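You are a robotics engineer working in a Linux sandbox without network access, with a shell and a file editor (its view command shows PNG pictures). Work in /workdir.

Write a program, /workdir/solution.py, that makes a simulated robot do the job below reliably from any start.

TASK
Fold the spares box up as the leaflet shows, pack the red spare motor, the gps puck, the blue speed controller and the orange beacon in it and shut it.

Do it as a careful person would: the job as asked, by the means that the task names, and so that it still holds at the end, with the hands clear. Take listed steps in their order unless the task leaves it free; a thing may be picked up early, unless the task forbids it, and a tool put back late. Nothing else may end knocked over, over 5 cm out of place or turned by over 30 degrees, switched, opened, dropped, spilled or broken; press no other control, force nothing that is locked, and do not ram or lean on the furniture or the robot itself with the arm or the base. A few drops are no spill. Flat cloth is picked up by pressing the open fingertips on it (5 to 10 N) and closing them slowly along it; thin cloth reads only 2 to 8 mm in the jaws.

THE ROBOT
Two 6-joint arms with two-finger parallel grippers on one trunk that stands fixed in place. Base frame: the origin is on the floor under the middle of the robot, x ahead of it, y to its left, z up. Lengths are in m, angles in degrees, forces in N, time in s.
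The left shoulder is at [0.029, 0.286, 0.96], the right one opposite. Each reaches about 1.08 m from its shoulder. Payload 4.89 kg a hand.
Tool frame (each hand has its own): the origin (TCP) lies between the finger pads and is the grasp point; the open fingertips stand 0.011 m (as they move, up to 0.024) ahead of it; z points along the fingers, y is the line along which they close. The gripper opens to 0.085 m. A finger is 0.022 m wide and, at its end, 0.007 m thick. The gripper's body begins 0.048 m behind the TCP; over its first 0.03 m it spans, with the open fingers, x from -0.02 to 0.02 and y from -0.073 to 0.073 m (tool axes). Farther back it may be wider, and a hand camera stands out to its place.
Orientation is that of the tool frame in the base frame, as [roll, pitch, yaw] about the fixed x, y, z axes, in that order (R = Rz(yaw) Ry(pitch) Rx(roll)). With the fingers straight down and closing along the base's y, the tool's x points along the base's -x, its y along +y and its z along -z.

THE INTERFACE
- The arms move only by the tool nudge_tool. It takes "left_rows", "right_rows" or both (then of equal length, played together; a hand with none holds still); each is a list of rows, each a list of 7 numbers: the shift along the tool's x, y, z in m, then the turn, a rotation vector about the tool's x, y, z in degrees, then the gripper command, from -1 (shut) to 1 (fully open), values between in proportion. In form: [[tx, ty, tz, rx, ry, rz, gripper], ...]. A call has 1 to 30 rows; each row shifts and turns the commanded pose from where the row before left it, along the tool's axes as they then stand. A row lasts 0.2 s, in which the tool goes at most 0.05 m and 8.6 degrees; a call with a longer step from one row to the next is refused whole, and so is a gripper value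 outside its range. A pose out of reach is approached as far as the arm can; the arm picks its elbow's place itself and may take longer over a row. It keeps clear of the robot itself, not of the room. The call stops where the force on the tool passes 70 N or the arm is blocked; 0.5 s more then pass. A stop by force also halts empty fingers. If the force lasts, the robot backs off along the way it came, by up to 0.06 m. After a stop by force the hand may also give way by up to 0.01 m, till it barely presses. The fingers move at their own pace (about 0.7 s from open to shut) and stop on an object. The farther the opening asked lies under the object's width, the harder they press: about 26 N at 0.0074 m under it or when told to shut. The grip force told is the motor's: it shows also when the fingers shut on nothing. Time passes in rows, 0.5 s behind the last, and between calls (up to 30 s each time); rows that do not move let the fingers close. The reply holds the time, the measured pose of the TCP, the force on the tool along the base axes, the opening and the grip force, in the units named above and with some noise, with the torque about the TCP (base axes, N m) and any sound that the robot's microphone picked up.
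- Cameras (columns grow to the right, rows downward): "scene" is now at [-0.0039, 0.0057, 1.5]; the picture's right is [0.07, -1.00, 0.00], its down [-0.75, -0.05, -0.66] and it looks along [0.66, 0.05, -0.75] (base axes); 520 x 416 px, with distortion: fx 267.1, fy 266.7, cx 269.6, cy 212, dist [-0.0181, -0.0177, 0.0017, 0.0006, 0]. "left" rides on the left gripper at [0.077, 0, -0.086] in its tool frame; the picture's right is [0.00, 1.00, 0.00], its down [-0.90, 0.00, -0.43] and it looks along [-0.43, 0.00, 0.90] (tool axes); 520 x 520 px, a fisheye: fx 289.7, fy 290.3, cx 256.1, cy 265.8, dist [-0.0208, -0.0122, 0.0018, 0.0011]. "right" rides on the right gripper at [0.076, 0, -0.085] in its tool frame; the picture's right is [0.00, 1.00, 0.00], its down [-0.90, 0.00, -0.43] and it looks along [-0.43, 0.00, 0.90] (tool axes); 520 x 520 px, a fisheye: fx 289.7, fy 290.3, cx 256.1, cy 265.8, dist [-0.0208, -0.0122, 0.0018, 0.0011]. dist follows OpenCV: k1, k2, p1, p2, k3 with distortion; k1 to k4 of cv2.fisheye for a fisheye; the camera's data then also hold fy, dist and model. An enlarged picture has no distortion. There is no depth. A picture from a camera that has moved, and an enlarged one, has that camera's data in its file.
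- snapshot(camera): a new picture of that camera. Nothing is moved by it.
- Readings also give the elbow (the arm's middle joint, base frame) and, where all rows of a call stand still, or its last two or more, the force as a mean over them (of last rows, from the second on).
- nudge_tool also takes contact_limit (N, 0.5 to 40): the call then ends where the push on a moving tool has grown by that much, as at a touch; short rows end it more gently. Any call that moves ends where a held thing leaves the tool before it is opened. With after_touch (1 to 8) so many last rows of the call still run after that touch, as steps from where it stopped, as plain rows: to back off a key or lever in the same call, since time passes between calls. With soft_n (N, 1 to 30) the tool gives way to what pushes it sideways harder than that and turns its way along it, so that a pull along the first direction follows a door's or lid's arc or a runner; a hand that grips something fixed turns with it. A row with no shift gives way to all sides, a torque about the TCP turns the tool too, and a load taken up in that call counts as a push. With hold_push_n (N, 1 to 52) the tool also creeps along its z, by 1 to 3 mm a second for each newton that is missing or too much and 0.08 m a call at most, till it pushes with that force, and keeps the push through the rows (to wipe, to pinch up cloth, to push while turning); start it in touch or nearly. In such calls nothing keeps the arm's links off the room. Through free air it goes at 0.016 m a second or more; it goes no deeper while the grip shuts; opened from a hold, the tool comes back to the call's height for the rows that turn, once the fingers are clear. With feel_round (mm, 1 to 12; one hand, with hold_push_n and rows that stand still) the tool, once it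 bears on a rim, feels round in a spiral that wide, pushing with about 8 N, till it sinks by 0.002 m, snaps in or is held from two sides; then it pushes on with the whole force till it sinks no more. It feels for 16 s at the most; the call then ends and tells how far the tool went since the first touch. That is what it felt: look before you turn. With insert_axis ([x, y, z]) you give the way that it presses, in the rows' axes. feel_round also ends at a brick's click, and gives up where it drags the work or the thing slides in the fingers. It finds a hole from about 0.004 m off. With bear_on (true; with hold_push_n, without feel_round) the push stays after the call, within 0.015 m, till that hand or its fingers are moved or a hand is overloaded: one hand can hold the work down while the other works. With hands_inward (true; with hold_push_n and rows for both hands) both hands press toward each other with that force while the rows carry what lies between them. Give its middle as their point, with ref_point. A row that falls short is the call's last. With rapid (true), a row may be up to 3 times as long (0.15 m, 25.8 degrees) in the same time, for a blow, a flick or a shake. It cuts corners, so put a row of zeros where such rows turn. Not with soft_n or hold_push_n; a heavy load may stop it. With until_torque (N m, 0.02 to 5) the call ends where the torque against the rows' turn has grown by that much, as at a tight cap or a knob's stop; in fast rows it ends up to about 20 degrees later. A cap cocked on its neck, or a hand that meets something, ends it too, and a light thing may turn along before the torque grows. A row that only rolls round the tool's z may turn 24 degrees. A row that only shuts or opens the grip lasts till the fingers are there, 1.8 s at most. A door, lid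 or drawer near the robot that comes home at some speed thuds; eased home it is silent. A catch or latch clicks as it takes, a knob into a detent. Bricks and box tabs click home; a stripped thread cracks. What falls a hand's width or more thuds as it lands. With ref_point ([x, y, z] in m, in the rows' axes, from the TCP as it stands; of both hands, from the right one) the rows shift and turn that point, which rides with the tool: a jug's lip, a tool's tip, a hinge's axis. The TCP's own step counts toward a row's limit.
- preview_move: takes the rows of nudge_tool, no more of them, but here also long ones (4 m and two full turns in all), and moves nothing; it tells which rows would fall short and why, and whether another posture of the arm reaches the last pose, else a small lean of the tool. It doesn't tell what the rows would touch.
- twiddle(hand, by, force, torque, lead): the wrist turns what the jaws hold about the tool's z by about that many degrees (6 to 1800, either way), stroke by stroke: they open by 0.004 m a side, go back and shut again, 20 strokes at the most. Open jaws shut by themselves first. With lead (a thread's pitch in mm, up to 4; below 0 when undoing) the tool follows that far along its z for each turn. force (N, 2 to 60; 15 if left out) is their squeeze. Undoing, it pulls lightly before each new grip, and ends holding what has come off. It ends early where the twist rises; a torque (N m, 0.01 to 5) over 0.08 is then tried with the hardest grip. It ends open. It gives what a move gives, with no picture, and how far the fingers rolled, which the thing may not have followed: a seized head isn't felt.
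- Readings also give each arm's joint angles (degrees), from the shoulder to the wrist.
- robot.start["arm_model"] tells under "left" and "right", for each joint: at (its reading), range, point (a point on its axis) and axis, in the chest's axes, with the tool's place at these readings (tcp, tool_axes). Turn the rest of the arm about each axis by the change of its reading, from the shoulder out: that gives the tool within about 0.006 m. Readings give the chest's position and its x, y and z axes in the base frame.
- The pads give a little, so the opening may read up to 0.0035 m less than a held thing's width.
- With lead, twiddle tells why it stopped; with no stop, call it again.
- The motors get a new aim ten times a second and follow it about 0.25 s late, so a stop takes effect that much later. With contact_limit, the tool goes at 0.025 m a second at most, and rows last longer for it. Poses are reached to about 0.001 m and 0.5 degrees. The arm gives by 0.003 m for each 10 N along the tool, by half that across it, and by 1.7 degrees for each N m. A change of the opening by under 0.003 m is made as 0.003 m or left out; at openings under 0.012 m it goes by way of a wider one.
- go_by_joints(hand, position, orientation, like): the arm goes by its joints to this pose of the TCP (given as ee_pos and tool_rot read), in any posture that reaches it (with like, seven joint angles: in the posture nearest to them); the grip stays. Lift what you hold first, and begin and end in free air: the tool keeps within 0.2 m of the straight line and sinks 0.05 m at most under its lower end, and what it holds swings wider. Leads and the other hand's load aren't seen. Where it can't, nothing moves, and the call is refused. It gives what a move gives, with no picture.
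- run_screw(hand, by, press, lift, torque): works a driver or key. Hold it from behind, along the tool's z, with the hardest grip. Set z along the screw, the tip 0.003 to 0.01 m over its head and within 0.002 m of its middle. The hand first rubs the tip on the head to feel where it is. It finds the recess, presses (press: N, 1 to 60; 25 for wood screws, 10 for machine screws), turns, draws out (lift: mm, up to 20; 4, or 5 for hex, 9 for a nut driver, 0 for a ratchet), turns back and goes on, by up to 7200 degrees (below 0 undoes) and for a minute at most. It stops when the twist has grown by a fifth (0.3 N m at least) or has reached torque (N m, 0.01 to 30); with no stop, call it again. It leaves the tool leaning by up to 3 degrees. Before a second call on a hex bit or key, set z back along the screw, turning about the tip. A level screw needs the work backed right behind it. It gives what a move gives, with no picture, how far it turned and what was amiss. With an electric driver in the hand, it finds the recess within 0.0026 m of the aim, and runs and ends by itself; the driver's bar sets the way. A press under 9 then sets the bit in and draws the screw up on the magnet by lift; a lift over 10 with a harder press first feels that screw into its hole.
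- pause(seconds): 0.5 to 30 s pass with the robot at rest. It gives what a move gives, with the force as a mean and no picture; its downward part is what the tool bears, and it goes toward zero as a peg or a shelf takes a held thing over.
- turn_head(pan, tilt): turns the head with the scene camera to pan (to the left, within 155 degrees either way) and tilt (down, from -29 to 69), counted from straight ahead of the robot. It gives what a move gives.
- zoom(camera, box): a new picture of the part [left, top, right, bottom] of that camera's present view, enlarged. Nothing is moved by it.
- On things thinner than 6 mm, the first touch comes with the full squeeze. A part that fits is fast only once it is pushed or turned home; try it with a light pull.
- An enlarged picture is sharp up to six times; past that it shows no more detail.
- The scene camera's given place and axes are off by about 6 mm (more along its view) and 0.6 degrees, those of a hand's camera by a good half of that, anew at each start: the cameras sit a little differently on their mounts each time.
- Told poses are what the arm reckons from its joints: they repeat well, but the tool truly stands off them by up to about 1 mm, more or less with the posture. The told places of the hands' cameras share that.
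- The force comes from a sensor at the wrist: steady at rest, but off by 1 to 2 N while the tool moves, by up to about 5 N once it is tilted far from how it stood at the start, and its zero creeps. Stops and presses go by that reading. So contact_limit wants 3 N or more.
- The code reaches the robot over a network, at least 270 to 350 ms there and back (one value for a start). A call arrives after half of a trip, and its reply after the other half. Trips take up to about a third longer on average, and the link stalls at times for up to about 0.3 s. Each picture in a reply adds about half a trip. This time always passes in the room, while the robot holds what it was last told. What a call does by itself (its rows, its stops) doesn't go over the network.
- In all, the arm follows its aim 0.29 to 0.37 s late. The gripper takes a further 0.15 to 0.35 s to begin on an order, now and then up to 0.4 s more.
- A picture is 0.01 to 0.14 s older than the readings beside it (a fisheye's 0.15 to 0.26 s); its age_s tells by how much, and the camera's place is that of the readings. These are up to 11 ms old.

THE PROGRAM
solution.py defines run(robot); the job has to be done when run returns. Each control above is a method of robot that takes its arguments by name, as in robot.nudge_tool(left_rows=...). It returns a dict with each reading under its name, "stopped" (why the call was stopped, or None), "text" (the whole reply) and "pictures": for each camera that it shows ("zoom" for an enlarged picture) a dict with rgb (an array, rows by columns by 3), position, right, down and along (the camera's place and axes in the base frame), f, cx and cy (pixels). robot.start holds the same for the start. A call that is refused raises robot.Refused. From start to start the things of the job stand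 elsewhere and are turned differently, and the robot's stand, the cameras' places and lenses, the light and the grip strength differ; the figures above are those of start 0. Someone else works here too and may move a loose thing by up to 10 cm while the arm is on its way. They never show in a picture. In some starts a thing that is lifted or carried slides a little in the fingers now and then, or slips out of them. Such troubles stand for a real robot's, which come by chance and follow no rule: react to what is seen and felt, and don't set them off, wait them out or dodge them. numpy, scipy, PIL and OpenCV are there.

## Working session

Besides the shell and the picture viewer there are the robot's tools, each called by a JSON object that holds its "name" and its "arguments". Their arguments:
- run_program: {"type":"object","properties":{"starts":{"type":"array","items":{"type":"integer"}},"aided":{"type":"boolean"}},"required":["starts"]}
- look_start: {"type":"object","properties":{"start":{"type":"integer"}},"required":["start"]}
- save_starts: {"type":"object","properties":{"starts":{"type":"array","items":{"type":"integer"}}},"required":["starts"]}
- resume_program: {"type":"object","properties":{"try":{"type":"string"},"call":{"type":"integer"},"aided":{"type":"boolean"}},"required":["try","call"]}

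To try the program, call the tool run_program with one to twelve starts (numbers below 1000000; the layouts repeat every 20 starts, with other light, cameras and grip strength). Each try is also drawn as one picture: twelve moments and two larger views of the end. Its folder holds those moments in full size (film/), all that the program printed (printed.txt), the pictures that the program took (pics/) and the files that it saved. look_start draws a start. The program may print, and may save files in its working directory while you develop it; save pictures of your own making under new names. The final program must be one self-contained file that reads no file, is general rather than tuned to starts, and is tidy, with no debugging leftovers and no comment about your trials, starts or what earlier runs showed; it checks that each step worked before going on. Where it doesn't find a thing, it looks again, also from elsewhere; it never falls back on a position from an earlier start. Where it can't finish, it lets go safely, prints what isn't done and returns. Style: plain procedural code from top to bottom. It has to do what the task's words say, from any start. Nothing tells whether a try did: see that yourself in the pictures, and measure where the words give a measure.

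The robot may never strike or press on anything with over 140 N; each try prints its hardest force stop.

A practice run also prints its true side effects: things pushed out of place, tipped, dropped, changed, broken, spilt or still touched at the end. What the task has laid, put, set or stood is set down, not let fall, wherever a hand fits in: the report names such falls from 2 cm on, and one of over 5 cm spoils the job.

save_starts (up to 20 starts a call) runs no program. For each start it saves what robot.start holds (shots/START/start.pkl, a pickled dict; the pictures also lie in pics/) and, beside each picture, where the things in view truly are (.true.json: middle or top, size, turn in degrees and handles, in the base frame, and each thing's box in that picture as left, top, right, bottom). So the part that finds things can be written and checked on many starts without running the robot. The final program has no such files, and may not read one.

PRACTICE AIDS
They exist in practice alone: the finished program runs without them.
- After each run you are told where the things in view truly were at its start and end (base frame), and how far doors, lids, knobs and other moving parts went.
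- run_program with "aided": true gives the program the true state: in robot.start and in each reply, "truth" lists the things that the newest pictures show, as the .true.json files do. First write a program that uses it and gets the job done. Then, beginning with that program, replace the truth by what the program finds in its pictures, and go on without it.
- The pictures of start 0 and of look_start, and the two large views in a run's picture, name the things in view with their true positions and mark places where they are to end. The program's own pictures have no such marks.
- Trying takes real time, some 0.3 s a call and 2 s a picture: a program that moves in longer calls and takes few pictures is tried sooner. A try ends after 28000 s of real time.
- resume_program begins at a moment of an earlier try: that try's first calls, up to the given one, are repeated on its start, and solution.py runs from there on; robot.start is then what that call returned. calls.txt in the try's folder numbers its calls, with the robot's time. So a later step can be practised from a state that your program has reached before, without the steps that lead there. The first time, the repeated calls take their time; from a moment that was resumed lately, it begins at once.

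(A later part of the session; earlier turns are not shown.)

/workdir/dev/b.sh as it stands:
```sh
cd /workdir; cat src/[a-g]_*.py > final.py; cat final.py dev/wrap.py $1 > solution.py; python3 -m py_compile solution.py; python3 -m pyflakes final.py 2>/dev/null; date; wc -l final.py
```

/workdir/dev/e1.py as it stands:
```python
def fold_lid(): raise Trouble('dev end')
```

```bash
cd /workdir; cat runs/057_start310/printed.txt | head -50; sed -n 130,260p runs/057_start310/calls.txt | cut -c1-260
```

```text
It did not work to tuck the inner wall in.
It did not work to tuck the inner wall in.
It did not work to tuck the inner wall in.
It did not work to tuck the inner wall in.
Stopped: could not tuck the inner wall in. Not done: fold the tray, fold the lid, pack the spares, shut the box.
130 292.9 s nudge_tool
131 295.6 s nudge_tool
132 300.4 s nudge_tool
133 305.2 s pause
134 307.2 s nudge_tool
135 313.0 s nudge_tool
136 313.3 s zoom
137 313.9 s snapshot
138 314.4 s snapshot
139 317.9 s nudge_tool
140 318.2 s zoom
141 320.0 s nudge_tool
142 322.4 s nudge_tool
143 324.2 s nudge_tool
144 326.0 s nudge_tool
145 328.5 s nudge_tool
146 330.7 s nudge_tool
147 332.9 s nudge_tool
148 334.7 s nudge_tool
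149 340.2 s nudge_tool
150 342.0 s nudge_tool
151 343.8 s nudge_tool
152 345.4 s nudge_tool
153 347.0 s nudge_tool
154 348.6 s nudge_tool
155 350.2 s nudge_tool
156 353.1 s pause
157 355.9 s nudge_tool
158 360.2 s nudge_tool
159 360.6 s zoom
160 361.2 s snapshot
161 361.8 s snapshot
162 366.4 s nudge_tool
163 366.8 s zoom
164 369.0 s nudge_tool
165 371.4 s nudge_tool
166 373.0 s nudge_tool
167 374.8 s nudge_tool
168 377.8 s nudge_tool
169 380.6 s nudge_tool
170 382.4 s nudge_tool
171 384.4 s nudge_tool
172 386.5 s nudge_tool
173 388.3 s nudge_tool
174 390.1 s nudge_tool
175 392.4 s nudge_tool
176 394.8 s nudge_tool
177 396.4 s nudge_tool
178 398.0 s nudge_tool
179 401.0 s nudge_tool
180 403.6 s nudge_tool
181 406.6 s nudge_tool
182 411.4 s nudge_tool
183 411.8 s zoom
184 412.3 s snapshot
185 412.9 s snapshot
186 417.2 s nudge_tool
187 417.5 s zoom
188 419.5 s nudge_tool
189 419.9 s zoom
190 420.6 s zoom
191 424.4 s nudge_tool
192 424.8 s zoom
193 427.0 s nudge_tool
194 429.2 s nudge_tool
195 430.8 s nudge_tool
196 432.6 s nudge_tool
197 435.7 s nudge_tool
198 438.5 s nudge_tool
199 440.3 s nudge_tool
200 442.3 s nudge_tool
201 444.4 s nudge_tool
202 446.2 s nudge_tool
203 448.0 s nudge_tool
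204 450.4 s nudge_tool
205 452.7 s nudge_tool
206 454.3 s nudge_tool
207 456.7 s nudge_tool
208 458.3 s nudge_tool
209 461.3 s nudge_tool
210 463.9 s nudge_tool
211 465.9 s nudge_tool
212 471.4 s nudge_tool
213 471.8 s zoom
214 472.4 s snapshot
215 472.9 s snapshot
216 477.2 s nudge_tool
217 477.6 s zoom
218 479.4 s nudge_tool
219 479.7 s zoom
220 480.4 s zoom
221 484.2 s nudge_tool
222 484.6 s zoom
223 486.8 s nudge_tool
224 489.1 s nudge_tool
225 490.8 s nudge_tool
226 492.6 s nudge_tool
227 495.6 s nudge_tool
228 498.4 s nudge_tool
229 500.2 s nudge_tool
230 502.3 s nudge_tool
231 504.3 s nudge_tool
232 506.1 s nudge_tool
233 507.9 s nudge_tool
234 510.1 s nudge_tool
235 511.4 s nudge_tool
236 513.0 s nudge_tool
237 514.6 s nudge_tool
238 516.2 s nudge_tool
239 519.2 s nudge_tool
240 521.9 s nudge_tool
241 523.9 s nudge_tool
242 528.5 s nudge_tool
243 528.9 s zoom
244 529.4 s snapshot
245 529.9 s snapshot
246 534.2 s nudge_tool
247 534.6 s zoom
248 536.4 s nudge_tool
249 536.8 s zoom
250 537.5 s zoom
251 541.3 s nudge_tool
252 541.6 s zoom
253 543.9 s nudge_tool
254 546.1 s nudge_tool
255 547.7 s nudge_tool
256 549.5 s nudge_tool
257 552.5 s nudge_tool
258 555.4 s nudge_tool
259 557.2 s nudge_tool
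260 559.2 s nudge_tool
```

```bash
cd /workdir; ls runs/057_start310/pics | grep png | sed -n 25,75p | tr '\n' ' '; cat dev/mont.py; cat dev/inbox.py; cat dev/mk.sh; cat /tmp/e1.py
```

```text
079_left.png 080_right.png 083_left.png 084_right.png 085_zoom.png 088_zoom.png 105_zoom.png 107_left.png 108_right.png 110_zoom.png 126_zoom.png 127_left.png 128_right.png 131_zoom.png 147_zoom.png 148_left.png 149_right.png 152_zoom.png 169_zoom.png 170_left.png 171_right.png 173_zoom.png 194_zoom.png 195_left.png 196_right.png 198_zoom.png 221_zoom.png 222_left.png 223_right.png 225_zoom.png 227_zoom.png 228_zoom.png 230_zoom.png 253_zoom.png 254_left.png 255_right.png 257_zoom.png 259_zoom.png 260_zoom.png 262_zoom.png 285_zoom.png 286_left.png 287_right.png 289_zoom.png 291_zoom.png 292_zoom.png 295_zoom.png 317_zoom.png 318_left.png 319_right.png import sys,glob
from PIL import Image, ImageDraw
def mont(files,out,cols=3,size=520):
    rows=(len(files)+cols-1)//cols
    ims=[Image.open(f).convert('RGB') for f in files]
    h=max(int(i.size[1]*size/i.size[0]) for i in ims)
    W=Image.new('RGB',(cols*size,rows*h))
    for k,(f,im) in enumerate(zip(files,ims)):
        im=im.resize((size,int(im.size[1]*size/im.size[0])),Image.LANCZOS)
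        ImageDraw.Draw(im).text((3,3),f.split('/')[-1],fill=(255,255,0))
        W.paste(im,((k%cols)*size,(k//cols)*h))
    W.save(out)
if __name__=='__main__':
    cols=int(sys.argv[1]); size=int(sys.argv[2]); mont(sys.argv[3:],'/workdir/pics/m.png',cols,size)
"""last look into the box before the lid is shut, per run"""
import sys,glob,os,re
sys.path.insert(0,'/workdir/dev')
from mont import mont
out=[]
for run in sys.argv[1:]:
    fs=sorted(glob.glob(run+'/pics/*.png'),key=lambda f:int(os.path.basename(f).split('_')[0]))
    num=lambda f:int(os.path.basename(f).split('_')[0])
    best=None
    for i in range(len(fs)-2):
        a,b,c=fs[i:i+3]
        if 'zoom' in a and 'zoom' not in b and num(b)==num(a)+1 and 'zoom' in c and num(c)<=num(b)+3: best=b
    out.append(best); print(run,best)
mont(out,'/workdir/pics/m.png',4,400)
mk () 
{ 
    python3 -c "print('_STATE=',open('runs/$1/st_$2.pkl','rb').read())" > /tmp/st.py;
    cat /tmp/st.py dev/x_resume.py $3 > /tmp/x.py;
    sh dev/b.sh /tmp/x.py
}
def run(robot):
    LINK.update(robot=robot, reply=robot.start)
    _restore(0,0); LINK['heard']=''
    for h in HANDS: AIM[h]=(*measured(h),opening(h) if opening(h)>3 else 0)
    insist('tuck the inner wall in', {'front': (80, 100)}, tuck_inner_wall)
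    insist('press the tabs home', {'front': (80, 100)}, press_tabs)
    _print(tabs_are_home())
```

```bash
cd /workdir; cat src/a_head.py src/c_motion.py
```

```text
"""Fold the spares box as its leaflet shows, pack the four spares in it and shut it.

Lengths are in mm and angles in degrees, except where they go to or come from the robot.
The box frame has its origin on the table under the middle of the box's floor, Y toward the
lid, X toward the robot and Z up. It is a mirror image when the lid lies to the left.
"""
import cv2
import numpy as np
from scipy.spatial.transform import Rotation

HANDS = ('left', 'right')
SHUT, OPEN = 0.0, 85.0
SHOULDERS = {'left': (60, 420), 'right': (60, -420)}    # where each arm's upright first axis stands
LOW_REACH, HIGH_REACH = 885, 845                        # from there, at the table and well above it
PARKING = {'left': (450, 400), 'right': (450, -400)}
EASY_CAMERA = {'left': 165, 'right': -165}              # a hand camera's azimuth with the wrist near mid-range


class Trouble(Exception):
    """A step did not work out."""


def unit(degrees):
    return np.array([np.cos(np.radians(degrees)), np.sin(np.radians(degrees))])


def turn(vector):
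    """Rotation matrix of a rotation vector in degrees."""
    return cv2.Rodrigues(np.radians(np.array(vector, float)))[0]


def wrap(degrees, period=360):
    return (degrees + period / 2) % period - period / 2


# ---------------------------------------------------------------- the shapes of the things

def mirrored(half):
    return half + [(-x, y) for x, y in reversed(half)]


def panel(parent, crease, away, outline):
    """A flat part that turns about a crease; its rim is sampled for matching with pictures."""
    corners = np.array(outline, float)
    rim, along = [], []
    for a, b in zip(corners, np.roll(corners, -1, 0)):
        length = np.linalg.norm(b - a)
        n = max(1, round(length / 5))
        rim += [a + (b - a) * (k + 0.5) / n for k in range(n)]
        along += [(b - a) / length] * n
    return {'parent': parent, 'crease': np.array([*crease, 1.5]), 'axis': np.array([away[1], -away[0], 0]),
            'corners': corners, 'rim': np.array(rim), 'along': np.array(along)}


def blank_panels():
    """The cut of the box. Names ending in + lie toward the robot, those in - away from it."""
    tab = [(32, -178.2), (35, -181.2), (65, -181.2), (68, -178.2)]
    parts = {
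        'floor': panel(None, (0, 76.6), (0, -1), mirrored([(91.5, -76.6), (91.5, 76.6)])),
        'front': panel('floor', (0, -76.6), (0, -1), mirrored([(91.5, -125.6), (91.5, -76.6)])),
        'top': panel('front', (0, -125.6), (0, -1), mirrored([(88, -132.5), (88, -125.6)])),
        'inner': panel('top', (0, -132.5), (0, -1), mirrored(tab + [(85, -178.2), (88, -132.5)])),
        'back': panel(None, (0, 76.6), (0, 1), mirrored([(89, 76.6), (89, 125.6)])),
        'lid': panel('back', (0, 125.6), (0, 1), mirrored([(87, 125.6), (87, 268.7)])),
        'flap': panel('lid', (0, 268.7), (0, 1), mirrored([(81, 268.7), (70, 308)]))}
    wing = [(87, 132), (101, 137.8), (113, 151), (122, 166), (127, 178), (127, 245), (87, 261)]
    for sx, a in ((1, '+'), (-1, '-')):
        side = [(91.5, -73.2), (139.5, -73.2), (139.5, 73.2), (91.5, 73.2)]
        parts['side' + a] = panel('floor', (91.5 * sx, 0), (sx, 0), [(sx * x, y) for x, y in side])
        parts['wing' + a] = panel('lid', (87 * sx, 0), (sx, 0), [(sx * x, y) for x, y in wing])
        for sy, b, end in ((-1, 'front ear', 132), (1, 'back ear', 129.2)):
            ear = [(94.7, 73.2), (137.6, 73.2), (137.6, end - 19.3), (127.6, end), (94.7, end)]
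            parts[b + a] = panel('side' + a, (0, 73.2 * sy), (0, sy), [(sx * x, sy * y) for x, y in ear])
    return parts


def block(length, width):
    return {'body': panel(None, (0, 0), (1, 0), mirrored([(length / 2, -width / 2), (length / 2, width / 2)]))}


def disc(diameter):
    return {'body': panel(None, (0, 0), (1, 0), [diameter / 2 * unit(a) for a in range(0, 360, 15)])}


# A thing holds its shape and all that is known of its place: x, y, z, yaw and its panels' angles.
BOX = {'name': 'spares box', 'panels': blank_panels(), 'height': 3, 'colour': 'card', 'z': 740.0, 'flip': 1}
BOX.update({name: 0.0 for name in BOX['panels']})
SPARES = [
    {'name': 'red spare motor', 'panels': disc(28), 'height': 16, 'size': (28, 28), 'colour': 'red'},
    {'name': 'gps puck', 'panels': disc(48), 'height': 15, 'size': (48, 48), 'colour': 'white'},
    {'name': 'blue speed controller', 'panels': block(52, 28), 'height': 15, 'size': (52, 28), 'colour': 'blue'},
    {'name': 'orange beacon', 'panels': block(44, 30), 'height': 18, 'size': (44, 30), 'colour': 'orange'}]
TALLEST_SPARE = 22
THINNEST_HOLD = 2       # a motor that slides down in the fingers may stay caught by its shaft
TABLE = {}


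def axes(thing):
    return turn([0, 0, thing['yaw']]) * [thing.get('flip', 1), 1, 1]


def origin(thing):
    return np.array([thing['x'], thing['y'], thing['z']])


def frames(thing):
    """For each panel the rotation and shift that take its flat outline to the base frame."""
    placed = {None: (axes(thing), origin(thing))}
    for name, part in thing['panels'].items():
        R, p = placed[part['parent']]
        fold = turn(thing.get(name, 0) * part['axis'])
        placed[name] = (R @ fold, p + R @ (part['crease'] - fold @ part['crease']))
    return placed


def surface(thing, key, slide=0):
    """Each panel's corners or rim points in the base frame, on its lower and on its upper face."""
    placed, out = frames(thing), []
    for name, part in thing['panels'].items():
        R, p = placed[name]
        flat = part[key] + slide * part['along'] if slide else part[key]
        lower = flat @ R[:, :2].T + p
        out.append(np.stack([lower, lower + thing['height'] * R[:, 2]], 1))
    return out


# ---------------------------------------------------------------- moving the hands

# A pose is (place of the TCP, rotation of the tool, opening). AIM holds each hand's commanded pose.
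LINK = {'robot': None, 'reply': None, 'heard': ''}
AIM = {}


def call(control, **arguments):
    robot = LINK['robot']
    try:
        reply = getattr(robot, control)(**arguments)
    except robot.Refused as refusal:
        raise Trouble(f'{control} was refused: {refusal}')
    if 'left_ee_pos' in reply:
        LINK['reply'] = reply
    LINK['heard'] += ''.join(line for line in reply['text'].splitlines() if line.startswith('heard'))
    return reply


def measured(hand):
    reply = LINK['reply']
    return (1000 * np.array(reply[hand + '_ee_pos'], float),
            Rotation.from_euler('xyz', reply[hand + '_tool_rot'], degrees=True).as_matrix())


def opening(hand):
    return 1000 * LINK['reply'][hand + '_gripper_width']


def force(hand):
    """The force on a hand, in the box's axes."""
    reply = LINK['reply']
    return np.array(reply.get(hand + '_mean force', reply[hand + '_contact_force']), float) @ axes(BOX)


def finger_length(width):
    """How far the fingertips stand ahead of the TCP at that opening."""
    return np.sqrt(57.1 ** 2 - (width / 2 - 5.5) ** 2) - 33


def upright(camera):
    """Fingers straight down, with the camera toward that azimuth."""
    c, s = unit(camera)
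    return np.array([[c, s, 0], [s, -c, 0], [0, 0, -1.0]])


def leaning(toward, tilt, camera):
    """Like upright, with the gripper's body leaning toward an azimuth."""
    return turn([*(tilt * unit(toward + 90)), 0]) @ upright(camera)


def on_table(x, y, height, camera, width):
    """The upright pose whose fingertips are that high over a place of the table."""
    return np.array([x, y, BOX['z'] + height + finger_length(width)]), upright(camera), width


def at(point, R, spot=(0, 0, 0), width=SHUT):
    """The pose that puts a spot of the fingertips (tool axes, from their middle) on a box-frame point."""
    tcp = np.array(point, float) - R @ (np.array(spot, float) + [0, 0, finger_length(width)])
    return origin(BOX) + axes(BOX) @ tcp, axes(BOX) @ R * [1, BOX['flip'], 1], width


def shifted(hand, by, width=None):
    place, R, now = AIM[hand]
    return place + axes(BOX) @ np.array(by, float), R, now if width is None else width


def tip_height(hand):
    place, R = measured(hand)
    return place[2] + R[2, 2] * finger_length(AIM[hand][2]) - BOX['z']


def between(a, b, t):
    return a[0] + (b[0] - a[0]) * t, a[1] @ turn(t * twist(a, b)), b[2]


def twist(a, b):
    return Rotation.from_matrix(a[1].T @ b[1]).as_rotvec(degrees=True)


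def distance(a, b):
    return np.linalg.norm(b[0] - a[0]) + 5 * np.linalg.norm(twist(a, b))


def rows(start, path):
    return [[*(a[1].T @ (b[0] - a[0]) / 1000).tolist(), *twist(a, b).tolist(), float(2 * b[2] / OPEN - 1)]
            for a, b in zip([start] + path, path)]


def nearest_on(path, place):
    poses = [between(a, b, np.clip((place - a[0]) @ (b[0] - a[0]) / max(np.sum((b[0] - a[0]) ** 2), 1e-9), 0, 1))
             for a, b in zip(path, path[1:])]
    return min(poses, key=lambda pose: np.linalg.norm(pose[0] - place))


def move(ways, step=40.0, angle=8.0, still=0, **options):
    """Moves hands together, each to a pose or through a list of poses. True if a touch ended it."""
    ways = {hand: [way] if isinstance(way, tuple) else way for hand, way in ways.items()}
    paths, last = {hand: [] for hand in ways}, {hand: AIM[hand] for hand in ways}
    for k in range(max(map(len, ways.values()))):
        goals = {hand: way[min(k, len(way) - 1)] for hand, way in ways.items()}
        n = max(1, int(np.ceil(max(max(np.linalg.norm(goals[h][0] - last[h][0]) / step,
                                       np.linalg.norm(twist(last[h], goals[h])) / angle) for h in ways) - 1e-6)))
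        for hand in ways:
            paths[hand] += [between(last[hand], goals[hand], i / n) for i in range(1, n + 1)]
        last = goals
    paths = {hand: path + path[-1:] * still for hand, path in paths.items()}
    for first in range(0, len(next(iter(paths.values()))), 30):
        parts = {hand: path[first:first + 30] for hand, path in paths.items()}
        reply = call('nudge_tool', **{hand + '_rows': rows(AIM[hand], parts[hand]) for hand in ways}, **options)
        if reply['stopped'] and 'as was asked' in reply['stopped']:
            for hand in ways:
                AIM[hand] = nearest_on([AIM[hand]] + parts[hand], measured(hand)[0])
            return True
        stop = reply['stopped'] or ('a pose was out of reach' if 'out of reach' in reply['text'] else '')
        if not stop:
            AIM.update({hand: parts[hand][-1] for hand in ways})
            continue
        take_stock()
        # Open fingers that spring back from a press look to the robot as if they had lost something.
        if 'left the tool' in stop and any(f'({h} hand)' in stop and AIM[h][2] > SHUT for h in HANDS):
            done = first + np.argmin(sum(np.array([distance(p, AIM[h]) for p in parts[h]]) for h in ways))
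            return move({hand: paths[hand][done:] for hand in ways}, step, angle, **options)
        raise Trouble(stop.split(';')[0])
    return False


def rest(hand, rows_long=3):
    move({hand: AIM[hand]}, still=rows_long - 1)


def lean_and_roll(hand, R):
    """Splits an orientation into its lean and its camera's azimuth, counted within the wrist's range."""
    axis = np.cross([0, 0, -1], R[:, 2])
    lean = axis * np.degrees(np.arctan2(np.linalg.norm(axis), -R[2, 2])) / max(np.linalg.norm(axis), 1e-9)
    x = turn(-lean) @ R[:, 0]
    middle = 155 if hand == 'left' else -155
    return np.array([*lean, middle + wrap(np.degrees(np.arctan2(x[1], x[0])) - middle)])


def swing(hand, a, b):
    """The way from one pose to another that keeps the wrist off its limit."""
    start, end = lean_and_roll(hand, a[1]), lean_and_roll(hand, b[1])
    n = int(max(np.linalg.norm(b[0] - a[0]) / 48, np.linalg.norm(end - start) / 8.3)) + 1
    way = []
    for t in np.arange(1, n + 1) / n:
        v = start + (end - start) * t
        way.append((a[0] + (b[0] - a[0]) * t, turn(v[:3]) @ upright(v[3]), b[2]))
    return way


def raised(pose, height):
    return np.array([*pose[0][:2], max(pose[0][2], BOX['z'] + height)]), pose[1], pose[2]


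def overhead(hand, pose, height):
    """The pose raised to that height, and drawn in if the arm would not reach it up there."""
    place, R, width = raised(pose, height)
    out = np.append(place[:2] - SHOULDERS[hand], 0)
    return place - out * max(0, 1 - HIGH_REACH / np.linalg.norm(out)), R, width


def travel(goals, height, still=0):
    """Takes hands up to that height of the TCP, across, and down to their goals."""
    ups = {hand: overhead(hand, AIM[hand], height) for hand in goals}
    across = {hand: swing(hand, ups[hand], overhead(hand, goal, height)) for hand, goal in goals.items()}
    n = max(map(len, across.values()))
    move({hand: [ups[hand]] + way + way[-1:] * (n - len(way)) + [goals[hand]] for hand, way in across.items()},
         step=49, angle=8.5, still=still)


def take_stock():
    """Forgets what presses and stops have done to the commanded poses."""
    for hand in HANDS:
        AIM[hand] = (*measured(hand), AIM[hand][2])


def parking():
    return {hand: on_table(*PARKING[hand], 240, 180, SHUT) for hand in HANDS}


def stand_aside():
    travel(parking(), 260)
    take_stock()


def low_edge(R):
    """The lowest spot of leaning fingertips."""
    return -11 * np.sign(round(R[2, 0], 3)), 0, 0


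def hold_down(hand, newtons):
    """Lowers a hand that hovers just over the card, and leaves it bearing on it."""
    if not move({hand: shifted(hand, (0, 0, -17))}, step=2, contact_limit=4):
        raise Trouble('the holding hand met nothing')
    fingers = AIM[hand][1][:, 2] @ axes(BOX)
    push = np.array([0, 0, -0.8 * newtons])
    move({hand: shifted(hand, 0.2 * push + 0.23 * (push @ fingers) * fingers)}, step=4)
    move({hand: AIM[hand]}, still=3, hold_push_n=newtons, bear_on=True, insert_axis=(-AIM[hand][1][2]).tolist())


def touch_down(hand, depth):
    """Lowers a hand till it touches, by that much at most; returns the fingertips' height."""
    if not move({hand: shifted(hand, (0, 0, -depth))}, step=2, contact_limit=3):
        raise Trouble('the fingers met nothing below them')
    return tip_height(hand)


def push_until(hand, direction, newtons, zero):
    """Shifts a hand that way till it pushes so hard; returns how far it went."""
    total = 0
    for _ in range(6):
        missing = newtons + (force(hand) - zero) @ direction
        if abs(missing) < 2:
            return total
        shift = np.clip(missing / 3.3, -3, 3)
        move({hand: shifted(hand, shift * np.array(direction))}, still=3)
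        total += shift
    raise Trouble('the card did not stand against the finger')
```

```bash
cd /workdir; p=runs/057_start310/pics; q=runs/057_start311/pics; ls $q | grep png | sed -n 44,56p | tr '\n' ' '; python3 dev/mont.py 3 520 $p/169_zoom.png $p/170_left.png $p/171_right.png $p/194_zoom.png $p/195_left.png $p/196_right.png $p/221_zoom.png $p/222_left.png $p/223_right.png
```

```text
167_zoom.png 168_left.png 169_right.png 171_zoom.png 192_zoom.png 193_left.png 194_right.png 196_zoom.png 220_zoom.png 221_left.png 222_right.png 224_zoom.png 229_zoom.png 
```

View /workdir/pics/m.png

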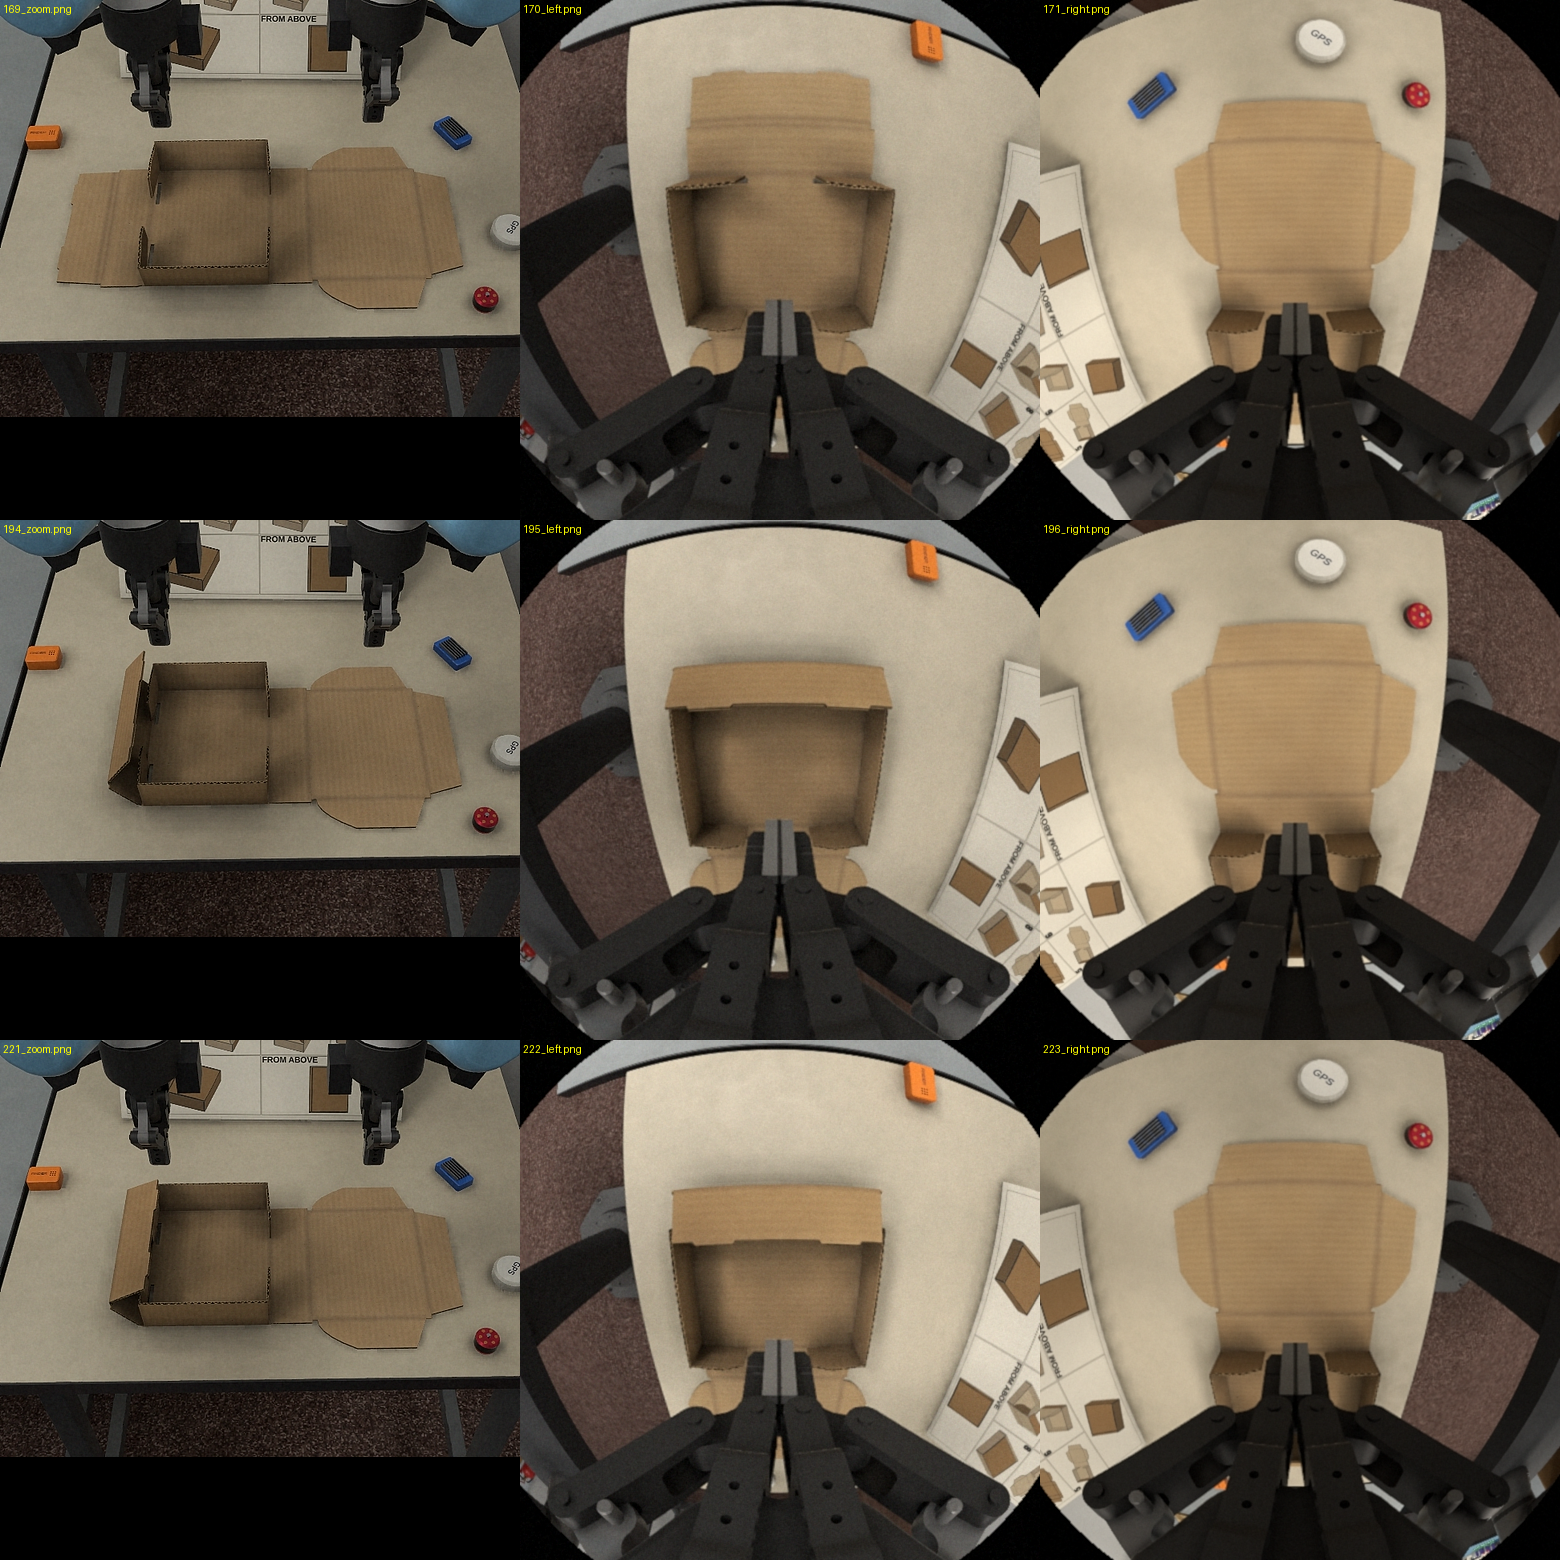

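```bash
cd /workdir; sh dev/b.sh
```

```text
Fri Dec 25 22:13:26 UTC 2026
1435 final.py
```

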